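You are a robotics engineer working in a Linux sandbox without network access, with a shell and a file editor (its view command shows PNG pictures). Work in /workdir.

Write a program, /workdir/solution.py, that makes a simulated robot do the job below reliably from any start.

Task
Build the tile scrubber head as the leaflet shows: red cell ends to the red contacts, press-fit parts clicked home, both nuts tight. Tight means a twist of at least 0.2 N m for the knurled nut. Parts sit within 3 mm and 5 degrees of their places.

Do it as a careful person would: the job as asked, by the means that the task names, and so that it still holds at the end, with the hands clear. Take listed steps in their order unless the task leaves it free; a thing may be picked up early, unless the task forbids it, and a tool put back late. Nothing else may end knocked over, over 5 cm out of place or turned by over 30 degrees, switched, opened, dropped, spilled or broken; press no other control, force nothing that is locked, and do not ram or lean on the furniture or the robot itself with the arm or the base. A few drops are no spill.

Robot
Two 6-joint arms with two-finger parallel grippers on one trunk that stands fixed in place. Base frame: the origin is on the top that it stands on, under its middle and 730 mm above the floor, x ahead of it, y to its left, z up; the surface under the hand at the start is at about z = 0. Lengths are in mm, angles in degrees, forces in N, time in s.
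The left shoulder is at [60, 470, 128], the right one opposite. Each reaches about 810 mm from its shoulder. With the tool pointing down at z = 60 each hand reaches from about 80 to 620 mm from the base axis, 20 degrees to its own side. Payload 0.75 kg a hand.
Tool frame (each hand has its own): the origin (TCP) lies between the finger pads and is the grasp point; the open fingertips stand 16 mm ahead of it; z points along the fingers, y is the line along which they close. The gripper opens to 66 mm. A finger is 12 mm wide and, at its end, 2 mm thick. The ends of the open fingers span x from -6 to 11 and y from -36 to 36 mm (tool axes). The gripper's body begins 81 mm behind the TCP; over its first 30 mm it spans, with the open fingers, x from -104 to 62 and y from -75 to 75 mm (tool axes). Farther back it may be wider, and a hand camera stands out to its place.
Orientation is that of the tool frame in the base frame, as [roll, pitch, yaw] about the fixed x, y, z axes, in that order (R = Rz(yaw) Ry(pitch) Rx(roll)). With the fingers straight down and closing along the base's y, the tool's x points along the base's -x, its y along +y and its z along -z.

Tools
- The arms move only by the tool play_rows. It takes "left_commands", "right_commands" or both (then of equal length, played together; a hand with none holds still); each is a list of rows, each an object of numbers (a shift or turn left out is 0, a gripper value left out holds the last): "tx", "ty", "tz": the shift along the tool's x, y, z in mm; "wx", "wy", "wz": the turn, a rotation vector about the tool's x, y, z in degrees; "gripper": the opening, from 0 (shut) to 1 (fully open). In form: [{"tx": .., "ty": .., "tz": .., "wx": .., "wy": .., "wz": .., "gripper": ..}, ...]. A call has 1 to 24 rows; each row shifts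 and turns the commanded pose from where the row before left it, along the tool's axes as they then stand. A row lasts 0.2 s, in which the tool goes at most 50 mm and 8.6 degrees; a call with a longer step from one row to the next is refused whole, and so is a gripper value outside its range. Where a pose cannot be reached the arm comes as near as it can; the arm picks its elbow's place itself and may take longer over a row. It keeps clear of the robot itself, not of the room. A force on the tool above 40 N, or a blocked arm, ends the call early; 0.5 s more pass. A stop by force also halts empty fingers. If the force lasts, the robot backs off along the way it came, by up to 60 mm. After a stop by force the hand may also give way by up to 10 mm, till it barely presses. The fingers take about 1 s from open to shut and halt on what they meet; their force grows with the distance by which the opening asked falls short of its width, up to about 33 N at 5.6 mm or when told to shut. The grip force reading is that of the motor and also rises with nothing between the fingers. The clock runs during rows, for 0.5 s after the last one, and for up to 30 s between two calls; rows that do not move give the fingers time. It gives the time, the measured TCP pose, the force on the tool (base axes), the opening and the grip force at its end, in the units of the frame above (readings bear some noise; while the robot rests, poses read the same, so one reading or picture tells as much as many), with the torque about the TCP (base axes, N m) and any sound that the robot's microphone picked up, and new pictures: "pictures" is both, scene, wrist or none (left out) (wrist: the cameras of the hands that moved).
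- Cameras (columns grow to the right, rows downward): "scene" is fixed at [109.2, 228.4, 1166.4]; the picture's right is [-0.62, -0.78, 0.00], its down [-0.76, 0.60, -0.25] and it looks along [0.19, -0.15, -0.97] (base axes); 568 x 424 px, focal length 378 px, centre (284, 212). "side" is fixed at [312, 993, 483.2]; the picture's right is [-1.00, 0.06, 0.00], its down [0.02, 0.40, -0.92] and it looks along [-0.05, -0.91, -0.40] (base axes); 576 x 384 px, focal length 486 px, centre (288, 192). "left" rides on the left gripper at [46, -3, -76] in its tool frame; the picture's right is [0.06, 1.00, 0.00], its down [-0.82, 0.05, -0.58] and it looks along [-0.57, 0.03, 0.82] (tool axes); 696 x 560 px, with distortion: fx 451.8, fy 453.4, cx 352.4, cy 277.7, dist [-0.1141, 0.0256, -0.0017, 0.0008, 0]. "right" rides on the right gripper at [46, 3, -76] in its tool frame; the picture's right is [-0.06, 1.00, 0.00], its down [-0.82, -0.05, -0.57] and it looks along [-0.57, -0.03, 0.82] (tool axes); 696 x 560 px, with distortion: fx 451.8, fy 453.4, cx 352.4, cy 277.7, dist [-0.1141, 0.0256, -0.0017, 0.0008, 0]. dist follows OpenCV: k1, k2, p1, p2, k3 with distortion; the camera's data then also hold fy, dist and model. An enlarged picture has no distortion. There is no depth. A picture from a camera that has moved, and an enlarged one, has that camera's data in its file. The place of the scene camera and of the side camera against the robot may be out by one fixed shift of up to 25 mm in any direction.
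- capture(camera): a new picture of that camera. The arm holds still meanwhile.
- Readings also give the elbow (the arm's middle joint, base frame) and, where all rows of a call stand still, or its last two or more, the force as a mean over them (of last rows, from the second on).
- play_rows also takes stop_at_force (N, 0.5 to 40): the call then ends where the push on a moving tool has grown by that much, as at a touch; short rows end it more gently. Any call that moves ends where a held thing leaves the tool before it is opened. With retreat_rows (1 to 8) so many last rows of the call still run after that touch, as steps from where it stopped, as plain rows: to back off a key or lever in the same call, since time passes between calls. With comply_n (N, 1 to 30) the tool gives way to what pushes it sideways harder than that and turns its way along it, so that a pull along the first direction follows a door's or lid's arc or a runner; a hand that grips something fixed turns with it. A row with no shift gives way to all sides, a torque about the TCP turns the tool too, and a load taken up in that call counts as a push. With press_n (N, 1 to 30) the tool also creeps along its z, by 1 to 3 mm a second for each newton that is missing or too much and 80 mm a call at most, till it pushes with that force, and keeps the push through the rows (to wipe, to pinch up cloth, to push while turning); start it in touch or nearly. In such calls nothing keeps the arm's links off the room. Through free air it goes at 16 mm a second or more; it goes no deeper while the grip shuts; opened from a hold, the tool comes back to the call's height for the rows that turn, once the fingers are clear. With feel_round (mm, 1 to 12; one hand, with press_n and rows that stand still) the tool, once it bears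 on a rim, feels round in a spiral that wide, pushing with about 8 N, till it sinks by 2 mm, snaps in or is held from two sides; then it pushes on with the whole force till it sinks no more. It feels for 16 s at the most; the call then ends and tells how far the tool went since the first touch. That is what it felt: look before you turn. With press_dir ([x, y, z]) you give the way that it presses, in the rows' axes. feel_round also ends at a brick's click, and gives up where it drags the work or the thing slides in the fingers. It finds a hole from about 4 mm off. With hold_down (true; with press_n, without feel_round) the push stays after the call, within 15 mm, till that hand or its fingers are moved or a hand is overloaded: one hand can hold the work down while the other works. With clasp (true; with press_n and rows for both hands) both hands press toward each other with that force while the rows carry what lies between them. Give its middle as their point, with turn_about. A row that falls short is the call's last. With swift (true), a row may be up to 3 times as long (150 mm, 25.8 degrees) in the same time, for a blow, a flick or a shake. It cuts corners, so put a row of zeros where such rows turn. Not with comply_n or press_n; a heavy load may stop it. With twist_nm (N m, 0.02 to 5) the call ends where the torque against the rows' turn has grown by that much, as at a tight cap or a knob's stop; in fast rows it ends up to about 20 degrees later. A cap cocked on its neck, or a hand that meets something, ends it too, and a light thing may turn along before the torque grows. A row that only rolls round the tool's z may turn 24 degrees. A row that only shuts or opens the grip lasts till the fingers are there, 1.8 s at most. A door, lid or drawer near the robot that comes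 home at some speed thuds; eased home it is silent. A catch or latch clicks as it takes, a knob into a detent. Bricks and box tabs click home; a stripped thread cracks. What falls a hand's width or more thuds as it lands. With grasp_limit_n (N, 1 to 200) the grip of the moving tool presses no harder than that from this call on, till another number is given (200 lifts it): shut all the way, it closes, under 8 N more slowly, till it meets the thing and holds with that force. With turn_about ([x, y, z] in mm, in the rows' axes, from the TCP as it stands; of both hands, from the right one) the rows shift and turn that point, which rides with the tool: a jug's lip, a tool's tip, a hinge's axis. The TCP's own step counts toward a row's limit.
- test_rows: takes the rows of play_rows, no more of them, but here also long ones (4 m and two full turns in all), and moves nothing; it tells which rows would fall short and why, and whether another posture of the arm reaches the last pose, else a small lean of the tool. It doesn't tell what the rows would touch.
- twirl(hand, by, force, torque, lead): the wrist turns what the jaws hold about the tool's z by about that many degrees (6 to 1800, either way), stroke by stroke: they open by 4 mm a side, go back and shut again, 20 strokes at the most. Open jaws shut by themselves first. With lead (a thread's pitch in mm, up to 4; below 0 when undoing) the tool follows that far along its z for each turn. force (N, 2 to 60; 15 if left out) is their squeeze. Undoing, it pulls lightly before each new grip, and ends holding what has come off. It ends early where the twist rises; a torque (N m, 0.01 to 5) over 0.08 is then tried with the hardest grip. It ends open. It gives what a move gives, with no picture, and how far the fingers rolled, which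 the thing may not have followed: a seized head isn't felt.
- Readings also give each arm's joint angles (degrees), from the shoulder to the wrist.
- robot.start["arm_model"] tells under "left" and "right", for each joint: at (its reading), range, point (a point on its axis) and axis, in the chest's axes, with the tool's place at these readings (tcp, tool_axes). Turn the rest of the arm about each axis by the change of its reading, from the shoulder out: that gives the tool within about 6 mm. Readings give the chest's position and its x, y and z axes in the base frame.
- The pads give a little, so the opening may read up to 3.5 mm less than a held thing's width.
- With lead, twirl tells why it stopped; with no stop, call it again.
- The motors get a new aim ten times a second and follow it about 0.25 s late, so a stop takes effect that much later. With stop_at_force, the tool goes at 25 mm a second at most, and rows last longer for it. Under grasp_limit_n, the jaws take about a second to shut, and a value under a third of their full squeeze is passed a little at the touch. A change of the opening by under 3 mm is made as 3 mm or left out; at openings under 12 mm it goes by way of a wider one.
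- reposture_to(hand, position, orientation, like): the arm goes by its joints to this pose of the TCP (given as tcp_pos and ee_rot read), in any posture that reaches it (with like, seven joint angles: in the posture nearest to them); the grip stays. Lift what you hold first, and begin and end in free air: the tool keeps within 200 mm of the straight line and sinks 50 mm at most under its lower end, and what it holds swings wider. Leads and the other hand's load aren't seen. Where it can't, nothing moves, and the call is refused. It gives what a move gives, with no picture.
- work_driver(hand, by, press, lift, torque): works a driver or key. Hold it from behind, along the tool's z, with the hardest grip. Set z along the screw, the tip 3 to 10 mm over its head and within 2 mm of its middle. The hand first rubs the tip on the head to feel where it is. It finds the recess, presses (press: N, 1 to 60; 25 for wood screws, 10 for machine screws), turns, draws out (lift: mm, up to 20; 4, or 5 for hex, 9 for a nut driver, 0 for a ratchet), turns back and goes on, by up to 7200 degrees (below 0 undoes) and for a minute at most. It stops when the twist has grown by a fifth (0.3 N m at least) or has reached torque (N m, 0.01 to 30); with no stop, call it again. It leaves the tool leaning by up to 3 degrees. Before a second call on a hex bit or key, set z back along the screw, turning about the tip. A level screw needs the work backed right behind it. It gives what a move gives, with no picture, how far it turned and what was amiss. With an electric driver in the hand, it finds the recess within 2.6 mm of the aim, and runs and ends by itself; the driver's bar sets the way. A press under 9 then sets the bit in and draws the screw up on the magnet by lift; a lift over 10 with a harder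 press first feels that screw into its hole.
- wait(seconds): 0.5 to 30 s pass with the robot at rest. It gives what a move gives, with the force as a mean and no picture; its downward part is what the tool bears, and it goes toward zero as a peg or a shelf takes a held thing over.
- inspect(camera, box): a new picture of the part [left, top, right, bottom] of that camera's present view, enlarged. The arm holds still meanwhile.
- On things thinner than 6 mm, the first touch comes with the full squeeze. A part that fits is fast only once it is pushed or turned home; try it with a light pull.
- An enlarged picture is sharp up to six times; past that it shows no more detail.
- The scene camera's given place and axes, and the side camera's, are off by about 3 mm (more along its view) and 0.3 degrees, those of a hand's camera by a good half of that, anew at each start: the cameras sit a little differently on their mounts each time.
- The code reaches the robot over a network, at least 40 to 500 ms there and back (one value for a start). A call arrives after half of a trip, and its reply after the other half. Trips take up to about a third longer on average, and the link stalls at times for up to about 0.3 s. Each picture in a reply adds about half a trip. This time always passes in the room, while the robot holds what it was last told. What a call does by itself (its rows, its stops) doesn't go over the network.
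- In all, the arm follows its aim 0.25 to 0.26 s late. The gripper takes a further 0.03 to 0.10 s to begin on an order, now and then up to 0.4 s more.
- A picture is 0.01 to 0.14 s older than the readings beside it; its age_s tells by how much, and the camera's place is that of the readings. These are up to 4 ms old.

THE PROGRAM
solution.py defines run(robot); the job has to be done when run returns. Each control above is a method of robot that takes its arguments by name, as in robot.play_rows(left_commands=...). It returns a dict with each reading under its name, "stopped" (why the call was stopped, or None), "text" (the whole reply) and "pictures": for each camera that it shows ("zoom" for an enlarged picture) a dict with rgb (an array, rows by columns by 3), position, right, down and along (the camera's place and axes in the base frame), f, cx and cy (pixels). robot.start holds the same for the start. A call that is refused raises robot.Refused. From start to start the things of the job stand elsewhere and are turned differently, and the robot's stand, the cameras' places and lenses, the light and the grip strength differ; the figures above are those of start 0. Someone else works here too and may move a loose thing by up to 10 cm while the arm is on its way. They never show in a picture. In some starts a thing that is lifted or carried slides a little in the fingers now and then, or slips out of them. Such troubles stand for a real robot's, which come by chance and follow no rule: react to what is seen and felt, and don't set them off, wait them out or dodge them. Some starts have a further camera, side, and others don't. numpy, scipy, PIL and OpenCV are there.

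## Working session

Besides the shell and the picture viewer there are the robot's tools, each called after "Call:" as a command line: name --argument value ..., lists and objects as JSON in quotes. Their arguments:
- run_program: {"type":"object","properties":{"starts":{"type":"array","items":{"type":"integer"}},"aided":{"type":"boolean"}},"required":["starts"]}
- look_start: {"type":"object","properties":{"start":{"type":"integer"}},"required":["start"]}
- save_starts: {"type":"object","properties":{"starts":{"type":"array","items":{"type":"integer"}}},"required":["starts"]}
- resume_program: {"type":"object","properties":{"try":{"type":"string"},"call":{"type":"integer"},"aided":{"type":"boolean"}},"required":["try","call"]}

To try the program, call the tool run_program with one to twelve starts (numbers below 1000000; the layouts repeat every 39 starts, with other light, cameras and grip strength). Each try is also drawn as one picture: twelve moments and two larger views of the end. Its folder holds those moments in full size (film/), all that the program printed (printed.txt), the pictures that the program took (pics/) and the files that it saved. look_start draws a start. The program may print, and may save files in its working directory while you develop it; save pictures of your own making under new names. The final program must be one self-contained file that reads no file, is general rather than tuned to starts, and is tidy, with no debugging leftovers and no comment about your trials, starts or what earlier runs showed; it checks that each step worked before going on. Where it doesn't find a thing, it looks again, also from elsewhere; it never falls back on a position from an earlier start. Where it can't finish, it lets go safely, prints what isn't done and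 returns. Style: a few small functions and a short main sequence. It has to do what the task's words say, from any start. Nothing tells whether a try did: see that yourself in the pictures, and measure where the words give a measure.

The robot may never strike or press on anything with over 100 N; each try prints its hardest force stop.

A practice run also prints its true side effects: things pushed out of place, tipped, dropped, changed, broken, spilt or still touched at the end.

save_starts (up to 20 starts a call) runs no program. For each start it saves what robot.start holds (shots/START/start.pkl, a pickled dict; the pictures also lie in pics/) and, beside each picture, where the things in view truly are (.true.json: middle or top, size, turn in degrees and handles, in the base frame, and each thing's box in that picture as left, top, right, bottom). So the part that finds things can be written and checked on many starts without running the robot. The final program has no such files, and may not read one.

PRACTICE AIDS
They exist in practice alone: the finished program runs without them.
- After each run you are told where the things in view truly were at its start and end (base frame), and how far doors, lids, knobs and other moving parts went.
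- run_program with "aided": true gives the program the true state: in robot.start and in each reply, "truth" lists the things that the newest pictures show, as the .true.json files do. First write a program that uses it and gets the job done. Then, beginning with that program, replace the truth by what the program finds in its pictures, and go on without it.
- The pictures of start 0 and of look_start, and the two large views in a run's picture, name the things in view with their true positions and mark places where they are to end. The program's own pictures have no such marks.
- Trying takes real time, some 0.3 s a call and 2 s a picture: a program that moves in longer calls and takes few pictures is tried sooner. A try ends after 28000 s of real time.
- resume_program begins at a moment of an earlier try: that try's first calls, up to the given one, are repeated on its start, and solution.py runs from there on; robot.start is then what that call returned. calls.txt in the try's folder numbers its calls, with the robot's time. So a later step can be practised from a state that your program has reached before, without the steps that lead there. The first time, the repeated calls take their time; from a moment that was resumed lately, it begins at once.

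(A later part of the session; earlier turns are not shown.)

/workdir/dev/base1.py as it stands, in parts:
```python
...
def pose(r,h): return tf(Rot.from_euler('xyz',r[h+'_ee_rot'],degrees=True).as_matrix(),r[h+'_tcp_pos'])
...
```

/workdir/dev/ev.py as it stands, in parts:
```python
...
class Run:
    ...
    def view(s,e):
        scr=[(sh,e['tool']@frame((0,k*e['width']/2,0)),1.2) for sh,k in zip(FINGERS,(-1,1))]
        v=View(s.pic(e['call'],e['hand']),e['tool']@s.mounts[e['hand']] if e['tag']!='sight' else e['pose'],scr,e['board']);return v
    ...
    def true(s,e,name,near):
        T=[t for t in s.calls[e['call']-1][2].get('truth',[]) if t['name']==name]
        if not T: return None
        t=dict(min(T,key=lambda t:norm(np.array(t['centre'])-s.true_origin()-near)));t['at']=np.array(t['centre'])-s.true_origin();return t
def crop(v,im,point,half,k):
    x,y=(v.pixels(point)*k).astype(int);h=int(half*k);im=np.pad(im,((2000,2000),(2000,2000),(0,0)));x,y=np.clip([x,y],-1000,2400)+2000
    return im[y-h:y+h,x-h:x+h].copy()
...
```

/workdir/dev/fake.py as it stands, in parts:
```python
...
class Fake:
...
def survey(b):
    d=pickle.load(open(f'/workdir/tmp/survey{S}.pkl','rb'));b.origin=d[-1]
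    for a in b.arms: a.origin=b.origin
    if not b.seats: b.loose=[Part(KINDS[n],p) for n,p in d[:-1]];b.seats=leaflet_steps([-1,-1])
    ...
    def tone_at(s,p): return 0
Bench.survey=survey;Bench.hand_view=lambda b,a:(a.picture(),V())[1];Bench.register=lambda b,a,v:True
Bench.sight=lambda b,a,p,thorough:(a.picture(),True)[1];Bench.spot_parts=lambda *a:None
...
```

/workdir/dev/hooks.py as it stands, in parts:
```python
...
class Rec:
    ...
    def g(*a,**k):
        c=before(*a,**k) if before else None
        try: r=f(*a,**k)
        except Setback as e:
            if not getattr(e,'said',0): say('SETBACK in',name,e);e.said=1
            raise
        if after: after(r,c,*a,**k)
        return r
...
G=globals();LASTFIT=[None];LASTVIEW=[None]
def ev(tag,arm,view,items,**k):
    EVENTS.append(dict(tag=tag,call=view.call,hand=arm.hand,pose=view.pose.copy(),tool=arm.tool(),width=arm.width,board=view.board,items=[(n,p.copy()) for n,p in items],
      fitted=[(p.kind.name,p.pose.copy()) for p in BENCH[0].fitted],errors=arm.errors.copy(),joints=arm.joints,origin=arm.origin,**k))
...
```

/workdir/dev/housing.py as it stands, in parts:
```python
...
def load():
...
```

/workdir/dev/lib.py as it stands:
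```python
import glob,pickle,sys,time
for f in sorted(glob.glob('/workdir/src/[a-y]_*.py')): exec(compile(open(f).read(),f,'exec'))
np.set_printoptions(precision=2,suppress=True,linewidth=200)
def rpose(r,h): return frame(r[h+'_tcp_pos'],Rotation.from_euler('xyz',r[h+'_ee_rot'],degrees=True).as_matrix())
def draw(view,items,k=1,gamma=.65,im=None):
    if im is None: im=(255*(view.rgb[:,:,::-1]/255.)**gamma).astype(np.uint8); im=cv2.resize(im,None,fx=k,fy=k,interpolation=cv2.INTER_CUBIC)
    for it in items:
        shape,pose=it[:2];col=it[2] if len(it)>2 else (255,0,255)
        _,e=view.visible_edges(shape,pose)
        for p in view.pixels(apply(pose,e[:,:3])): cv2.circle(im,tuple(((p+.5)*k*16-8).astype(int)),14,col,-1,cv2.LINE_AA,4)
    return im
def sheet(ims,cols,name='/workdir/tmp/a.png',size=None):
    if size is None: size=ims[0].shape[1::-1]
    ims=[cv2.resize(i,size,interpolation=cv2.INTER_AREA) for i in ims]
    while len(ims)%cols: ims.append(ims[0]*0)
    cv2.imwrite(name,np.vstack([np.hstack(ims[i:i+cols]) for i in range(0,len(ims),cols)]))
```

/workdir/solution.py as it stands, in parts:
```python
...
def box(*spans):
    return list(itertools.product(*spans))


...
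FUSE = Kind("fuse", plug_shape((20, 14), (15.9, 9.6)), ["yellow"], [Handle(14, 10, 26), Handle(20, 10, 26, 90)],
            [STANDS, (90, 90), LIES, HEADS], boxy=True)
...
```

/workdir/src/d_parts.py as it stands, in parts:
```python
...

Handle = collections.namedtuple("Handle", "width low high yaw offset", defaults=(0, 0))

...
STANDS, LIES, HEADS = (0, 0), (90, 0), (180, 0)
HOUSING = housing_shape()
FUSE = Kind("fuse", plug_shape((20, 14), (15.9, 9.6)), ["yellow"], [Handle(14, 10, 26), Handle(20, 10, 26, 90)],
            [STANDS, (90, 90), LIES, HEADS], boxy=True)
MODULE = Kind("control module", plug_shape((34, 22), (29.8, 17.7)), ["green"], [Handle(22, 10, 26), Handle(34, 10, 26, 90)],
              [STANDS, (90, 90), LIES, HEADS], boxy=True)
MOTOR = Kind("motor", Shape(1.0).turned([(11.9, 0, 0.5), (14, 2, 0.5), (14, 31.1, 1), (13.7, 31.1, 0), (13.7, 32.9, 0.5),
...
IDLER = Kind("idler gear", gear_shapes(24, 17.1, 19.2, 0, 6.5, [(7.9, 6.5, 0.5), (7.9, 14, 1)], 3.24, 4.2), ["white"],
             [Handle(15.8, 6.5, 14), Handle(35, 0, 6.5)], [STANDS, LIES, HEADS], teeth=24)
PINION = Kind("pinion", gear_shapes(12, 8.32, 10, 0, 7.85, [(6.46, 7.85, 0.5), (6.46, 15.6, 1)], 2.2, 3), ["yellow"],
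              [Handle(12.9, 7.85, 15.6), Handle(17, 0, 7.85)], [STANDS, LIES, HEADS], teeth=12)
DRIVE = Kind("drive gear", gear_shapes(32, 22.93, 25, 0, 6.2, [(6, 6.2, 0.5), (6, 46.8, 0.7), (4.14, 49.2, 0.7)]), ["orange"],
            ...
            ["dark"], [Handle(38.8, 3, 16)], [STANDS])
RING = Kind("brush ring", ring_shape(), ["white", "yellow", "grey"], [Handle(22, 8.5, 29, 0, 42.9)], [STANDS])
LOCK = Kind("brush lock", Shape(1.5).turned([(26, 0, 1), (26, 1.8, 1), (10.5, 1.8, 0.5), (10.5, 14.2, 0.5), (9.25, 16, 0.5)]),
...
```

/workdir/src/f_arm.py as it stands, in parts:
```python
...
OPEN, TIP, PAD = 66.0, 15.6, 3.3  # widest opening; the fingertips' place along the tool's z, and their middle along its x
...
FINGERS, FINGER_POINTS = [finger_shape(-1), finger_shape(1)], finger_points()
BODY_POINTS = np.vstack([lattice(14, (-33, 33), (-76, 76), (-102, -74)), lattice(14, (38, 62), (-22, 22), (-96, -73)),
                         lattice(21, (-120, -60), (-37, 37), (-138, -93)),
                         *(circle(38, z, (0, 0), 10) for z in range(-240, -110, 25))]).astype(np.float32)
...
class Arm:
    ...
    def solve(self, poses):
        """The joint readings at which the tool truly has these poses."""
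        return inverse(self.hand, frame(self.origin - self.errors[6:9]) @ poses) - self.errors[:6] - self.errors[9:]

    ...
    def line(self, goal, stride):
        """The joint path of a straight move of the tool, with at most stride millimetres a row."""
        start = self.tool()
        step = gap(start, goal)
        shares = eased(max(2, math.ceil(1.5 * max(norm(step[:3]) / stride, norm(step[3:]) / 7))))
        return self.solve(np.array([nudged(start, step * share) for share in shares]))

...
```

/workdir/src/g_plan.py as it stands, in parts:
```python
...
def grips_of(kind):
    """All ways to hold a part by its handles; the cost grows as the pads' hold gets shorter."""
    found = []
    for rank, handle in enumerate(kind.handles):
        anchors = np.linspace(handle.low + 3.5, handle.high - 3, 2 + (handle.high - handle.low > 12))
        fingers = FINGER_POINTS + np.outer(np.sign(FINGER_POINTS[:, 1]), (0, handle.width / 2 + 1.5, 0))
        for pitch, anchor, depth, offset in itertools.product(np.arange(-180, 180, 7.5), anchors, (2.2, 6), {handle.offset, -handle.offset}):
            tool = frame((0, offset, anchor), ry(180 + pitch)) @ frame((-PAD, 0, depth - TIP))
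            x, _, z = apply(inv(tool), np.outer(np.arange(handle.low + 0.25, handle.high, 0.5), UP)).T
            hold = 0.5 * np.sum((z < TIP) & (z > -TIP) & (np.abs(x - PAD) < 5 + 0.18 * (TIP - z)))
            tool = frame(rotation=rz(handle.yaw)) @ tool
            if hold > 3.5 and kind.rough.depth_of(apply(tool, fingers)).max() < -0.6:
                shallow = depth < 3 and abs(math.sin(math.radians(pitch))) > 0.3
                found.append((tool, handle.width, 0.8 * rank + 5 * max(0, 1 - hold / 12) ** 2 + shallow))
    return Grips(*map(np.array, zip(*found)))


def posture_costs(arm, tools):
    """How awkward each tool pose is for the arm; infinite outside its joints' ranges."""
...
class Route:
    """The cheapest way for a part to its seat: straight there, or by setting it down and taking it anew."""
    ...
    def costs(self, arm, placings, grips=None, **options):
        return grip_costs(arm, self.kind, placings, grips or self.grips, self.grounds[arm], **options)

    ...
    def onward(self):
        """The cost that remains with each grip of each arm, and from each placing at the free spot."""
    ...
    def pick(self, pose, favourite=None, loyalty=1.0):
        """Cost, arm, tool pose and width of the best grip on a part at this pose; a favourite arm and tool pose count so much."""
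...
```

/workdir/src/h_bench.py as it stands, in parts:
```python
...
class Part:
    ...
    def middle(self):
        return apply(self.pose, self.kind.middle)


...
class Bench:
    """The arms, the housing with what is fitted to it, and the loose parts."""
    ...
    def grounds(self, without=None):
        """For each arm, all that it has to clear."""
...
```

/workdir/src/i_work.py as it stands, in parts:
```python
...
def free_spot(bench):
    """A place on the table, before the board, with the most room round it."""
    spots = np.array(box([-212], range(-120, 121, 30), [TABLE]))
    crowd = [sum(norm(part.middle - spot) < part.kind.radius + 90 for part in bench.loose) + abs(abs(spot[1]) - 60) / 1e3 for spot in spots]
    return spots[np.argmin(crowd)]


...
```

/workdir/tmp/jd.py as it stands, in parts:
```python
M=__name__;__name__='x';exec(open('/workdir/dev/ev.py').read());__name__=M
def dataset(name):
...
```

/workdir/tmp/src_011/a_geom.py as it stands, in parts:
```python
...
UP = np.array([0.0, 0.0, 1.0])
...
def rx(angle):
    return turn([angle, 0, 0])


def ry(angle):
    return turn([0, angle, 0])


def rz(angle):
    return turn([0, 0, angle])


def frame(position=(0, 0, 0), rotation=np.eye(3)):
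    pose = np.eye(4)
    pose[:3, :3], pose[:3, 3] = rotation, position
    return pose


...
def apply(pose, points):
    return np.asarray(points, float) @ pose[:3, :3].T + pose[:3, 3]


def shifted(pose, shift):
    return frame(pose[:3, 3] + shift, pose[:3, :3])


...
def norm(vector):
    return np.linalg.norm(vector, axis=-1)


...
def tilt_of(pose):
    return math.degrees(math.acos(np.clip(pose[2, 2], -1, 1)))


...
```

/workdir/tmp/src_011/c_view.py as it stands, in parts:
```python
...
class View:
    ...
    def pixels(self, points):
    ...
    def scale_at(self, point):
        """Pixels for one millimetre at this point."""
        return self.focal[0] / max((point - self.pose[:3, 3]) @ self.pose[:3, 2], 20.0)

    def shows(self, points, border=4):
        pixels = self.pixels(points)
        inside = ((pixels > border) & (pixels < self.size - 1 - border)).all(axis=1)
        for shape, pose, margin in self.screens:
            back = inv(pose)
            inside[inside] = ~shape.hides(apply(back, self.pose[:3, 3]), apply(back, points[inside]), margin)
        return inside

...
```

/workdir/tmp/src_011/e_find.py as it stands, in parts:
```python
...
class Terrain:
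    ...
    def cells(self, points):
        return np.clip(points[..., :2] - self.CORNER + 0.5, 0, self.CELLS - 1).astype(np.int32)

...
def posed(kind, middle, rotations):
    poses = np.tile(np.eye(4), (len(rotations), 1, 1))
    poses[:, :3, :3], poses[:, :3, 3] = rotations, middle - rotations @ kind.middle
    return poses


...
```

```bash
cd /workdir && cat > tmp/dbg.py <<'E'
import sys;sys.argv=sys.argv[:1]
exec(open('/workdir/dev/fake.py').read())
for S in (3,6):
    L=pickle.load(open(f'/workdir/runs/010_start{S}/log.pkl','rb'));R=Fake(L['start']);B=Bench(R);B.survey()
    p=[p for p in B.loose if p.kind is FUSE][0];print(S,B.origin,p.middle,p.pose[:3,:3].round(2).tolist())
    print([(q.kind.name,q.middle.round()) for q in B.loose if norm(q.middle-p.middle)<120])
    r=Route(B.seats[0],B.grounds(p),free_spot(B));print(free_spot(B))
    for a in B.arms:
        c=r.costs(a,p.pose[None])[0][0]
        for i in np.flatnonzero(np.isfinite(c)): print(a.hand,r.grips.widths[i],'inhand %.0f'%(180-tilt_of(r.grips.poses[i])),'c %.1f'%c[i],r.onward[0][a][i])
    print(r.onward[1].round(1))
E
OMP_NUM_THREADS=1 python3 tmp/dbg.py 2>&1 | cut -c1-250 | head -50; python3 - <<'E'
import json,glob
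for s in range(20):
    T=json.load(open(glob.glob(f'/workdir/shots/{s}/pics/*scene.true.json')[0]));T=T if isinstance(T,list) else T.get('things',T)
    c=[t for t in T if t['name']=='battery cell'][0]['centre'];f=[t for t in T if 'fuse' in t['name']]
    print(s,round(c[0]+123),round(c[1]),[(t['centre'],t['size']) for t in f])
E
```

```text
3 [396.9    1.46  17.  ] [133.83 -23.18   7.  ] [[-0.79, -0.0, -0.62], [-0.62, -0.0, 0.79], [-0.0, 1.0, 0.0]]
[('control module', array([129., -69.,  13.])), ('fuse', array([134., -23.,   7.]))]
[-212.  -60.  -17.]
[ 7.   7.   7.   7.   7.   7.  25.8 33.9 33.9 25.  26.9 33.9 33.9 25.9 33.9 34.7 26.  33.9 24.5 28.6 26.5 23.2 25.2 28.6 28.6 21.6 28.6 28.6 24.  28.6 61.8 40.6 49.1 45.2 44.5  inf]
6 [399.17  -0.29  17.  ] [141.63  -5.78   7.  ] [[0.09, -0.0, 1.0], [1.0, 0.0, -0.09], [0.0, 1.0, 0.0]]
[('control module', array([129., -70.,  13.])), ('fuse', array([142.,  -6.,   7.]))]
[-212.   60.  -17.]
[ 7.   7.   7.   7.   7.   7.  25.9 32.3 26.  32.3 32.3 23.4 32.3 32.3 26.8 25.  32.3 32.3 24.5 28.  24.  28.  28.  21.  28.  28.  23.5 23.2 26.6 28.  49.9 49.9 44.6 44.6 48.6 40.7]
0 395 65 [([506.0, 177.0, 24.0], [20.0, 14.0, 26.0])]
1 395 15 [([531.0, -27.0, 24.0], [20.0, 14.0, 26.0])]
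2 395 65 [([321.0, 162.0, 24.0], [20.0, 14.0, 26.0])]
3 395 65 [([529.0, -18.0, 24.0], [20.0, 14.0, 26.0])]
4 395 65 [([363.0, 163.0, 24.0], [20.0, 14.0, 26.0])]
5 395 65 [([538.0, -23.0, 24.0], [20.0, 14.0, 26.0])]
6 395 65 [([538.0, -1.0, 24.0], [20.0, 14.0, 26.0])]
7 395 15 [([525.0, 25.0, 30.0], [20.0, 14.0, 26.0])]
8 395 65 [([525.0, 75.0, 30.0], [20.0, 14.0, 26.0])]
9 395 65 [([525.0, 75.0, 30.0], [20.0, 14.0, 26.0])]
10 395 15 [([356.0, 112.0, 24.0], [20.0, 14.0, 26.0])]
11 395 65 [([525.0, 75.0, 30.0], [20.0, 14.0, 26.0])]
12 395 15 [([529.0, -20.0, 24.0], [20.0, 14.0, 26.0])]
13 345 15 [([489.0, 86.0, 24.0], [20.0, 14.0, 26.0])]
14 395 65 [([530.0, 24.0, 24.0], [20.0, 14.0, 26.0])]
15 395 65 [([533.0, 34.0, 24.0], [20.0, 14.0, 26.0])]
16 395 65 [([341.0, 163.0, 24.0], [20.0, 14.0, 26.0])]
17 395 65 [([538.0, 41.0, 24.0], [20.0, 14.0, 26.0])]
18 395 65 [([529.0, 36.0, 24.0], [20.0, 14.0, 26.0])]
19 395 65 [([530.0, 115.0, 24.0], [20.0, 14.0, 26.0])]
```

```bash
cd /workdir && python3 - <<'E'
import json,glob,collections
D=collections.defaultdict(list)
for s in range(20):
    T=json.load(open(glob.glob(f'/workdir/shots/{s}/pics/*scene.true.json')[0]));T=T if isinstance(T,list) else T.get('things',T)
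    c=[t for t in T if t['name']=='battery cell'][0]['centre'];o=(round((c[0]+123-45)/50)*50+45,round((c[1]-60-5)/50)*50+5)
    if s==1: print([t for t in T if 'fuse' in t['name']])
    for t in T:
        x,y,z=t['centre'];D[t['name']].append('%d:(%d,%d,%d)'%(s,x-o[0],y-o[1],z-17))
for k,v in D.items():
    if k!='battery cell': print(k,' '.join(v))
E
```

```text
[{'name': 'fuse', 'centre': [531.0, -27.0, 24.0], 'size': [20.0, 14.0, 26.0], 'yaw': -163.0, 'tilt': 90, 'foot_top_z': [17.0, 31.0], 'box': [251, 171, 259, 180]}]
sole plate 0:(-129,372,12) 1:(-129,371,12) 2:(-60,305,12) 3:(-148,327,12) 4:(-136,333,12) 5:(-82,315,12) 6:(-150,322,12) 7:(-142,362,12) 8:(-126,320,12) 9:(-72,341,12) 10:(-123,357,12) 11:(-117,382,12) 12:(-138,289,12) 13:(-60,305,12) 14:(-60,305,12) 15:(-100,296,12) 16:(-72,390,12) 17:(-97,312,12) 18:(-121,358,12) 19:(-141,240,12)
idler gear 0:(60,335,8) 0:(138,249,8) 1:(60,314,8) 1:(35,433,8) 2:(-172,287,0) 2:(61,458,2) 3:(60,335,8) 3:(55,442,8) 4:(60,335,8) 4:(55,480,-9) 5:(60,335,8) 5:(73,435,8) 6:(137,460,1) 6:(79,409,8) 7:(-80,183,8) 7:(60,403,8) 8:(86,328,8) 8:(119,438,8) 9:(60,335,8) 9:(75,430,8) 10:(60,335,8) 10:(60,403,8) 11:(103,334,8) 11:(38,437,8) 12:(93,341,8) 12:(48,432,8) 13:(60,335,8) 13:(141,395,8) 14:(152,344,8) 14:(138,460,0) 15:(60,335,8) 15:(14,458,2) 16:(60,335,8) 16:(158,447,8) 17:(88,333,8) 17:(48,431,8) 18:(100,458,1) 18:(60,403,8) 19:(153,459,1) 19:(60,403,8)
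drive gear 0:(63,175,25) 0:(63,258,25) 1:(63,175,25) 1:(63,258,25) 2:(63,175,25) 2:(73,271,25) 3:(63,175,25) 3:(63,258,25) 4:(63,175,25) 4:(63,258,25) 5:(63,175,25) 5:(63,258,25) 6:(63,175,25) 6:(78,333,25) 7:(60,190,25) 7:(148,470,17) 8:(63,175,25) 8:(63,258,25) 9:(63,175,25) 9:(63,258,25) 10:(63,175,25) 10:(63,258,25) 11:(-21,179,25) 11:(63,258,25) 12:(63,175,25) 12:(62,269,25) 13:(63,175,25) 13:(63,258,25) 14:(63,175,25) 14:(63,258,25) 15:(63,175,25) 15:(63,258,25) 16:(62,191,25) 16:(63,258,25) 17:(63,175,25) 17:(63,258,25) 18:(65,185,25) 18:(63,258,25) 19:(63,175,25) 19:(63,258,25)
driving disc 0:(-70,-215,8) 0:(-164,-378,7) 1:(-43,-216,8) 1:(-153,-403,8) 2:(-70,-215,8) 2:(-70,-360,8) 3:(-70,-215,8) 3:(-47,-362,8) 4:(-70,-215,8) 4:(-118,-401,8) 5:(-70,-215,8) 5:(-88,-401,8) 6:(-70,-215,8) 6:(-155,-396,8) 7:(-70,-215,8) 7:(-134,-395,8) 8:(-70,-215,8) 8:(-169,-382,6) 9:(-70,-215,8) 9:(-131,-381,8) 10:(-70,-215,8) 10:(-84,-397,8) 11:(-70,-215,8) 11:(-55,-355,8) 12:(-70,-215,8) 12:(-97,-361,8) 13:(-150,-216,8) 13:(-93,-385,8) 14:(-70,-215,8) 14:(-98,-350,8) 15:(-70,-215,8) 15:(-166,-375,7) 16:(-113,-241,8) 16:(-116,-397,8) 17:(-70,-215,8) 17:(-149,-390,8) 18:(-56,-232,8) 18:(-78,-381,8) 19:(-70,-215,8) 19:(-91,-361,8)
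brush ring 0:(80,-215,15) 0:(118,-371,15) 1:(80,-215,15) 1:(104,-457,13) 2:(80,-215,15) 2:(91,-443,15) 3:(80,-215,15) 3:(112,-354,15) 4:(80,-215,15) 4:(63,-458,13) 5:(80,-215,15) 5:(111,-358,15) 6:(80,-215,15) 6:(133,-370,15) 7:(80,-215,15) 7:(135,-368,15) 8:(80,-215,15) 8:(34,-460,12) 9:(80,-215,15) 9:(86,-448,15) 10:(80,-215,15) 10:(161,-395,15) 11:(80,-215,15) 11:(107,-411,15) 12:(80,-215,15) 12:(100,-383,15) 13:(80,-215,15) 13:(88,-459,13) 14:(80,-215,15) 14:(113,-414,15) 15:(80,-215,15) 15:(119,-388,15) 16:(80,-215,15) 16:(137,-419,15) 17:(80,-215,15) 17:(68,-411,15) 18:(80,-215,15) 18:(106,-396,15) 19:(80,-215,15) 19:(176,-365,13)
motor 0:(136,347,14) 1:(130,335,23) 2:(119,493,-3) 3:(149,334,14) 4:(154,393,14) 5:(162,344,14) 6:(-6,566,-3) 7:(104,326,14) 8:(148,350,14) 9:(148,360,14) 10:(110,365,14) 11:(99,390,14) 12:(129,431,14) 13:(90,407,14) 14:(74,401,14) 15:(-57,430,14) 16:(130,335,23) 17:(162,324,14) 18:(159,352,14) 19:(67,318,14)
pinion 0:(112,431,8) 1:(119,425,8) 2:(101,382,8) 3:(152,373,8) 4:(121,467,-9) 5:(139,401,8) 6:(58,266,8) 7:(18,421,8) 8:(58,397,8) 9:(79,382,8) 10:(100,419,8) 11:(122,441,8) 12:(153,359,8) 13:(108,459,-9) 14:(44,445,8) 15:(166,468,-9) 16:(107,401,8) 17:(161,370,8) 18:(148,427,8) 19:(103,420,8)
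control module 0:(141,-4,13) 1:(130,-70,13) 2:(145,14,13) 3:(130,-70,13) 4:(138,3,13) 5:(130,-70,13) 6:(130,-70,13) 7:(140,-51,13) 8:(145,-93,13) 9:(143,10,13) 10:(142,-33,13) 11:(130,-70,13) 12:(144,-57,13) 13:(130,-70,13) 14:(143,-101,13) 15:(130,-70,13) 16:(142,4,13) 17:(130,-70,13) 18:(130,-70,13) 19:(130,-70,13)
fuse 0:(111,172,7) 1:(136,18,7) 2:(-74,157,7) 3:(134,-23,7) 4:(-32,158,7) 5:(143,-28,7) 6:(143,-6,7) 7:(130,70,13) 8:(130,70,13) 9:(130,70,13) 10:(-39,157,7) 11:(130,70,13) 12:(134,25,7) 13:(144,131,7) 14:(135,19,7) 15:(138,29,7) 16:(-54,158,7) 17:(143,36,7) 18:(134,31,7) 19:(135,110,7)
knurled nut 0:(-2,434,7) 1:(-213,141,-10) 2:(-175,43,-5) 3:(-106,151,7) 4:(-96,164,7) 5:(-130,137,7) 6:(-108,156,7) 7:(-173,182,-4) 8:(-140,139,7) 9:(-130,137,7) 10:(-150,184,7) 11:(-128,169,7) 12:(-235,137,-10) 13:(-130,137,7) 14:(-202,-35,-10) 15:(-75,159,7) 16:(-130,137,7) 17:(-171,-36,-5) 18:(-130,137,7) 19:(147,14,7)
brush lock 0:(-19,188,8) 1:(137,180,8) 2:(137,180,8) 3:(137,180,8) 4:(137,180,8) 5:(137,180,8) 6:(137,180,8) 7:(137,180,8) 8:(137,180,8) 9:(137,180,8) 10:(137,180,8) 11:(101,167,8) 12:(137,180,8) 13:(137,180,8) 14:(137,180,8) 15:(137,180,8) 16:(137,180,8) 17:(137,180,8) 18:(137,180,8) 19:(137,180,8)
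```

```bash
cd /workdir && python3 - <<'E'
p='src/d_parts.py';s=open(p).read()
s=s.replace('''Handle = collections.namedtuple("Handle", "width low high yaw offset", defaults=(0, 0))''','''# A stretch, from low to high along the z of its pose in the part, that fingers can hold from both sides of its y.
Handle = collections.namedtuple("Handle", "width low high cost pose", defaults=(0, np.eye(4)))
CROSSWISE, ENDWISE = frame(rotation=rz(90)), frame(13 * UP, rx(90) @ ry(90))''')
s=s.replace('''["yellow"], [Handle(14, 10, 26), Handle(20, 10, 26, 90)],
            [STANDS, (90, 90), LIES, HEADS], boxy=True)''','''["yellow"],
            [Handle(14, 10, 26), Handle(20, 10, 26, 0.8, CROSSWISE), Handle(26, -6, 6, 2, ENDWISE)], [STANDS, (90, 90), LIES, HEADS], boxy=True)''')
s=s.replace('''["green"], [Handle(22, 10, 26), Handle(34, 10, 26, 90)],
              [STANDS, (90, 90), LIES, HEADS], boxy=True)''','''["green"],
              [Handle(22, 10, 26), Handle(34, 10, 26, 0.8, CROSSWISE), Handle(26, -6, 6, 2, ENDWISE)], [STANDS, (90, 90), LIES, HEADS], boxy=True)''')
s=s.replace("Handle(35, 0, 6.5)","Handle(35, 0, 6.5, 0.8)").replace("Handle(17, 0, 7.85)","Handle(17, 0, 7.85, 0.8)")
s=s.replace("[Handle(22, 8.5, 29, 0, 42.9)]","[Handle(22, 8.5, 29, 0, frame((0, y, 0))) for y in (-42.9, 42.9)]")
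open(p,'w').write(s)
p='src/g_plan.py';s=open(p).read()
s=s.replace("for rank, handle in enumerate(kind.handles):","for handle in kind.handles:")
s=s.replace("for pitch, anchor, depth, offset in itertools.product(np.arange(-180, 180, 7.5), anchors, (2.2, 6), {handle.offset, -handle.offset}):\n            tool = frame((0, offset, anchor),","for pitch, anchor, depth in itertools.product(np.arange(-180, 180, 7.5), anchors, (2.2, 6)):\n            tool = frame(anchor * UP,")
s=s.replace("tool = frame(rotation=rz(handle.yaw)) @ tool","tool = handle.pose @ tool").replace("0.8 * rank +","handle.cost +")
open(p,'w').write(s)
E
cat > tmp/dbg.py <<'E'
import sys;sys.argv=sys.argv[:1]
exec(open('/workdir/dev/fake.py').read())
print(ENDWISE.round(2))
rng=np.random.default_rng(0)
for S in (3,1):
    L=pickle.load(open(f'/workdir/runs/010_start{S}/log.pkl','rb'));R=Fake(L['start']);B=Bench(R);B.survey()
    p=[p for p in B.loose if p.kind is FUSE][0]
    r=Route(B.seats[0],B.grounds(p),free_spot(B));print(S,B.origin)
    for x,y in [(125,-25),(134,-23),(145,-20),(130,0),(143,0),(135,25),(145,35),(155,10),(135,110)]:
        out=[]
        for yaw in range(0,360,30):
            P=posed(FUSE,np.array([x,y,7.]),(rz(yaw)@FUSE.rests[1])[None])[0];c,a,t,w=r.pick(P);out.append('%3.0f%s%d'%(c,a.hand[0],w) if np.isfinite(c) else '   -- ')
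        print(x,y,' '.join(out))
E
OMP_NUM_THREADS=1 python3 tmp/dbg.py 2>&1 | cut -c1-250 | head -50
```

```text
[[ 0.  0.  1.  0.]
 [ 1.  0. -0.  0.]
 [-0.  1.  0. 13.]
 [ 0.  0.  0.  1.]]
3 [396.9    1.46  17.  ]
125 -25  31r26    --     --   31r20    --     --   32r26    --     --   22r20    --     -- 
134 -23    --     --   31r20    --     --     --     --     --     --     --     --     -- 
145 -20    --     --   31r20    --     --   31r26    --     --   30r20    --     --     -- 
130 0    --     --     --     --     --     --     --     --     --     --     --     -- 
143 0    --     --     --     --     --     --     --     --     --     --     --     -- 
135 25  35l20    --     --   33l20  30l20    --     --     --     --     --   31l20    -- 
145 35  33l20  30l26    --     --   28l20  30l20  32l20    --     --   33l26  30l20  31l20
155 10    --   33l26    --     --   31l20    --     --     --     --     --   31l20    -- 
135 110  27l20  28l20  29l26  27l20  27l20  27l20  27l20  27l20    --   27l20  28l20  28l20
1 [395.5  -41.87  17.  ]
125 -25  26r26    --     --   24r20    --     --   26r26    --     --   24r20    --     -- 
134 -23  26r20    --   26r20  25r20    --     --   26r20    --   26r20  24r20    --     -- 
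145 -20  25r20  25r20  25r20    --   27r26  26r26  25r20  26r20  24r20  28r26    --   28r26
130 0  25r20    --     --     --     --     --   26r20    --     --   28r26    --     -- 
143 0  26r20  27r20    --     --   29r26    --   25r20    --     --   27r26    --     -- 
135 25    --     --   28r20    --     --     --     --     --     --     --     --     -- 
145 35    --   31l26  28r20    --   29l20    --     --     --   28r20    --   29l20    -- 
155 10    --   26r20    --     --   27r26    --   19r20  26r20  26r20    --     --     -- 
135 110  27l20  28l26  28l26  27l20  26l20  26l20  26l20  36l26    --   26l26  29l20  31l20
```

```bash
cd /workdir && cat > tmp/dbg2.py <<'E'
import sys;sys.argv=sys.argv[:1]
exec(open('/workdir/dev/fake.py').read())
def worst(terrain,tool,pts,op=0):
    P=apply(tool,pts+np.outer(np.sign(pts[:,1]),(0,op/2,0)));c=terrain.cells(P);h=P[:,2]-terrain.heights[c[:,0],c[:,1]];i=h.argmin();return '%5.1f@%s'%(h[i],P[i].round())
for S in (3,6):
    L=pickle.load(open(f'/workdir/runs/010_start{S}/log.pkl','rb'));R=Fake(L['start']);B=Bench(R);B.survey()
    p=[p for p in B.loose if p.kind is FUSE][0];G=B.grounds(p);g=grips_of(FUSE)
    for a in B.arms:
        seen=set()
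        for sp in FUSE.spins:
            for T,w in zip(p.pose@sp@g.poses,g.widths):
                if T[2,2]<-.46 and abs(T[2,1])<.36:
                    c=posture_costs(a,T[None])[0];c2=posture_costs(a,shifted(T,30*UP)[None])[0];tilt=180-tilt_of(T)
                    if np.isfinite(c) and tilt<46 and (w,round(tilt)) not in seen and apply(T,(PAD,0,TIP))[2]>3:
                        seen.add((w,round(tilt)))
                        print(S,a.hand,w,'tilt %.0f'%tilt,T[:3,2].round(1),a.solve(T).round(),'c %.1f %.1f'%(c,c2),'fing',worst(G[a].tight,T,FINGER_POINTS,w+10),'body',worst(G[a].roomy,T,BODY_POINTS))
E
OMP_NUM_THREADS=1 python3 tmp/dbg2.py 2>&1 | cut -c1-250 | head -50
```

```text
3 left 20 tilt 37 [ 0.4 -0.5 -0.8] [ 45.  49.  57.   7.  37. -11.] c 1.0 0.9 fing -21.0@[102. -13.  23.] body -19.1@[64. 48. 40.]
3 left 20 tilt 30 [ 0.3 -0.4 -0.9] [45. 55. 43.  4. 52. -8.] c 0.7 0.6 fing -17.6@[106. -12.  26.] body  -8.4@[53.  2. 68.]
3 left 20 tilt 22 [ 0.2 -0.3 -0.9] [45. 62. 27.  3. 69. -7.] c 2.7 inf fing -23.7@[106. -12.  20.] body   0.1@[52.  3. 76.]
3 right 26 tilt 38 [ 0.5  0.4 -0.8] [45. 43. 69. -8. 31. 12.] c 1.6 1.1 fing -28.3@[105. -13.  16.] body -19.1@[  71. -100.   40.]
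3 right 26 tilt 30 [ 0.4  0.3 -0.9] [45. 47. 58. -5. 45.  9.] c 0.5 0.5 fing -25.9@[106. -12.  18.] body  -6.5@[ 75. -97.  52.]
3 right 26 tilt 23 [ 0.3  0.2 -0.9] [44. 53. 44. -3. 61.  7.] c 0.2 0.2 fing -19.5@[104. -11.  25.] body   5.2@[59. -3. 81.]
6 left 20 tilt 38 [ 0.6 -0.1 -0.8] [  53.   57.   42.  -32.   58. -120.] c 0.8 0.6 fing  -7.7@[102.  13.  36.] body -26.9@[-2. 26. 29.]
6 left 20 tilt 45 [ 0.7 -0.1 -0.7] [  55.   54.   51.  -44.   51. -109.] c 0.9 0.7 fing -25.0@[ 73. -39.  34.] body -49.4@[-53.  -7.  27.]
6 left 26 tilt 45 [-0.1 -0.7 -0.7] [ 34.  64.  32.  43.  66. -73.] c 4.1 4.5 fing   1.8@[122.  -4.   2.] body -44.6@[224.  67.  48.]
6 right 20 tilt 38 [ 0.6 -0.1 -0.8] [  54.   61.   35.  -34.   67. -112.] c 1.6 2.0 fing  -7.7@[102.  13.  36.] body -26.9@[-2. 26. 29.]
6 right 20 tilt 45 [ 0.7 -0.1 -0.7] [  55.   58.   44.  -45.   61. -103.] c 1.3 1.0 fing -25.0@[ 73. -39.  34.] body -49.4@[-53.  -7.  27.]
6 right 26 tilt 30 [ 0.   0.5 -0.9] [ 37.  59.  35.  24.  67. 126.] c 1.1 1.7 fing   2.6@[122. -10.   3.] body  -3.2@[210. -90.  65.]
6 right 26 tilt 38 [ 0.1  0.6 -0.8] [ 35.  55.  47.  34.  57. 117.] c 0.6 0.5 fing   2.2@[122.  -9.   2.] body -13.5@[210. -97.  54.]
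6 right 26 tilt 45 [ 0.1  0.7 -0.7] [ 33.  52.  55.  46.  51. 105.] c 0.9 0.8 fing   1.9@[122.  -9.   2.] body -33.8@[ 109. -168.   -5.]
```

View /workdir/shots/3/pics/000_scene.png

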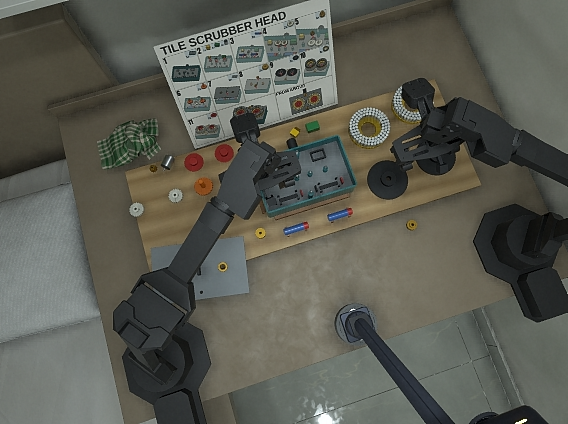

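```bash
cd /workdir && grep -n "sight control module\|sight fuse" runs/011_start*/trace.txt | cut -c1-140 | head -12; cat > tmp/stub.py <<'E'
__name__='x'
exec(open('/workdir/dev/ev.py').read())
ims=[]
for name in ('011:0','011:1','011:2','011:3','011:5','011:8','011:9'):
    R=Run(name)
    for e in R.events:
        v=R.view(e) if e['tag'] in('sight','register') else None
        if v is None: continue
        pts=np.array([[105,-13,44.],[105,13,44],[105,13,14],[105,-13,14],[90,0,44]])
        if v.shows(pts).all() and v.pose[0,3]>90 : ims.append((v.scale_at(pts[4]),name,e['call'],v))
ims.sort(key=lambda t:-t[0]);out=[]
for sc,name,c,v in ims[:24:3]:
    im=draw(v,[],k=2)
    C=np.array(box((73,105),(-13,13),(14,44)),float);P=(v.pixels(C)*2).astype(int)
    for i in range(8):
        for j in range(i):
            if (C[i]!=C[j]).sum()==1: cv2.line(im,tuple(P[i]),tuple(P[j]),(255,0,255),1)
    im=crop(v,im,np.array([90,0,30.]),45*sc,2);im=cv2.resize(im,(380,380));cv2.putText(im,'%s:%d'%(name,c),(4,14),0,.5,(255,255,255));out.append(im)
print(len(ims));sheet(out,4)
E
python3 tmp/stub.py
```

```text
runs/011_start0/trace.txt:9:  33   79.7   sight fuse True T m0.93 s0.67 tilt 90 [111.5 172.2   7.1] moved [ 0.5 -0.2  0.1] arm [ 0.7  0.3 -0
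runs/011_start0/trace.txt:11:  35   83.0   sight fuse True  m1.04 s0.65 tilt 90 [112.9 172.1   6.9] moved [ 1.4 -0.1 -0.2] arm [ 0.7 -0.4  1
runs/011_start0/trace.txt:20:  53  121.1   sight fuse True T m0.90 s0.69 tilt 90 [-212.6  -61.7  -10.1] moved [-0.6 -1.7 -0.1] arm [ 0.3  1.
runs/011_start0/trace.txt:22:  56  126.2   sight fuse True  m0.93 s0.70 tilt 90 [-211.2  -61.7  -10.1] moved [1.3 0.  0.1] arm [-0.1  0.   0
runs/011_start0/trace.txt:30:  72  160.2   sight fuse True T m0.71 s0.73 tilt 0 [-212.7  -58.    -4. ] moved [-0.7  2.  -0. ] arm [ 0.3 -0.6
runs/011_start0/trace.txt:32:  74  163.6   sight fuse True  m0.72 s0.68 tilt 0 [-212.1  -59.1   -4.2] moved [ 0.6 -1.  -0.1] arm [ 0.1 -0.2 
runs/011_start1/trace.txt:9:  32   64.9   sight control module True T m0.97 s0.84 tilt 0 [130.7 -67.2  12.9] moved [ 1.9  1.8 -0.3] arm [-0.
runs/011_start1/trace.txt:11:  34   68.0   sight control module True  m0.90 s0.76 tilt 0 [130.3 -67.3  13. ] moved [-0.3 -0.1  0.1] arm [-0.
runs/011_start2/trace.txt:9:  29   77.2   sight fuse True T m0.83 s0.62 tilt 90 [-70.2 161.4   7. ] moved [3.6 4.1 0. ] arm [ 0.9 -0.   0.3 
runs/011_start2/trace.txt:10:  31   82.6   sight fuse True T m0.88 s0.69 tilt 90 [-72.2 159.5   7.1] moved [-2.  -1.9  0.1] arm [ 0.1  0.9 -
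runs/011_start2/trace.txt:11:  33   87.9   sight fuse True T m0.89 s0.66 tilt 90 [-68.3 162.2   7. ] moved [ 3.9  2.7 -0.1] arm [ 0.7  0.5  
runs/011_start2/trace.txt:12:  35   93.4   sight fuse True T m0.82 s0.57 tilt 90 [-73.  158.5   6.9] moved [-4.7 -3.7 -0. ] arm [-0.5  0.1 -
0Traceback (most recent call last):
  File "/workdir/tmp/stub.py", line 19, in <module>
    print(len(ims));sheet(out,4)
                    ~~~~~^^^^^^^
  File "<string>", line 13, in sheet
IndexError: list index out of range
```

View /workdir/tmp/a.png

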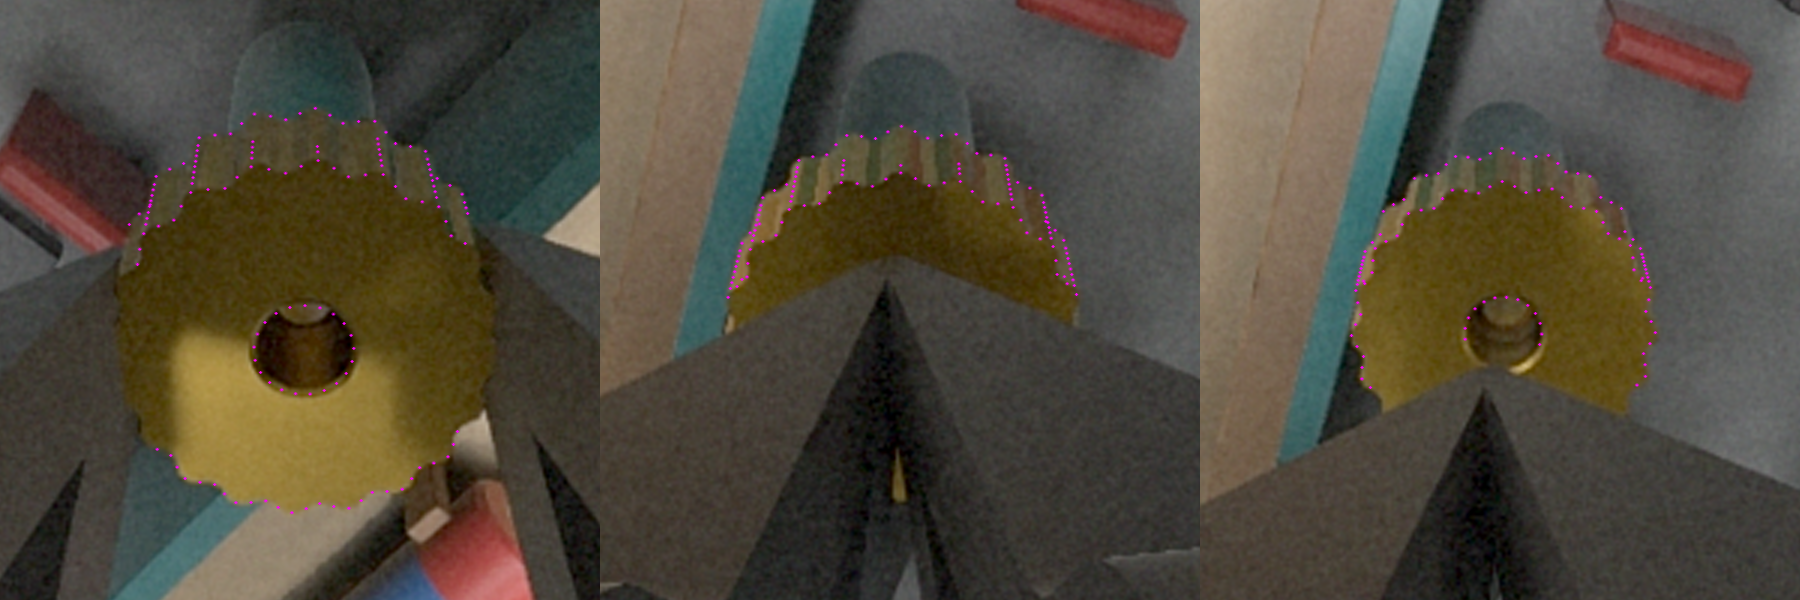

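```bash
cd /workdir && sed -i 's/if v.shows(pts).all() and v.pose\[0,3\]>90 :/if v.shows(pts).sum()>=4 :/; s/ims\[:24:3\]/ims[::max(1,len(ims)\/\/8)][:8]/' tmp/stub.py && python3 tmp/stub.py
```

```text
36
```

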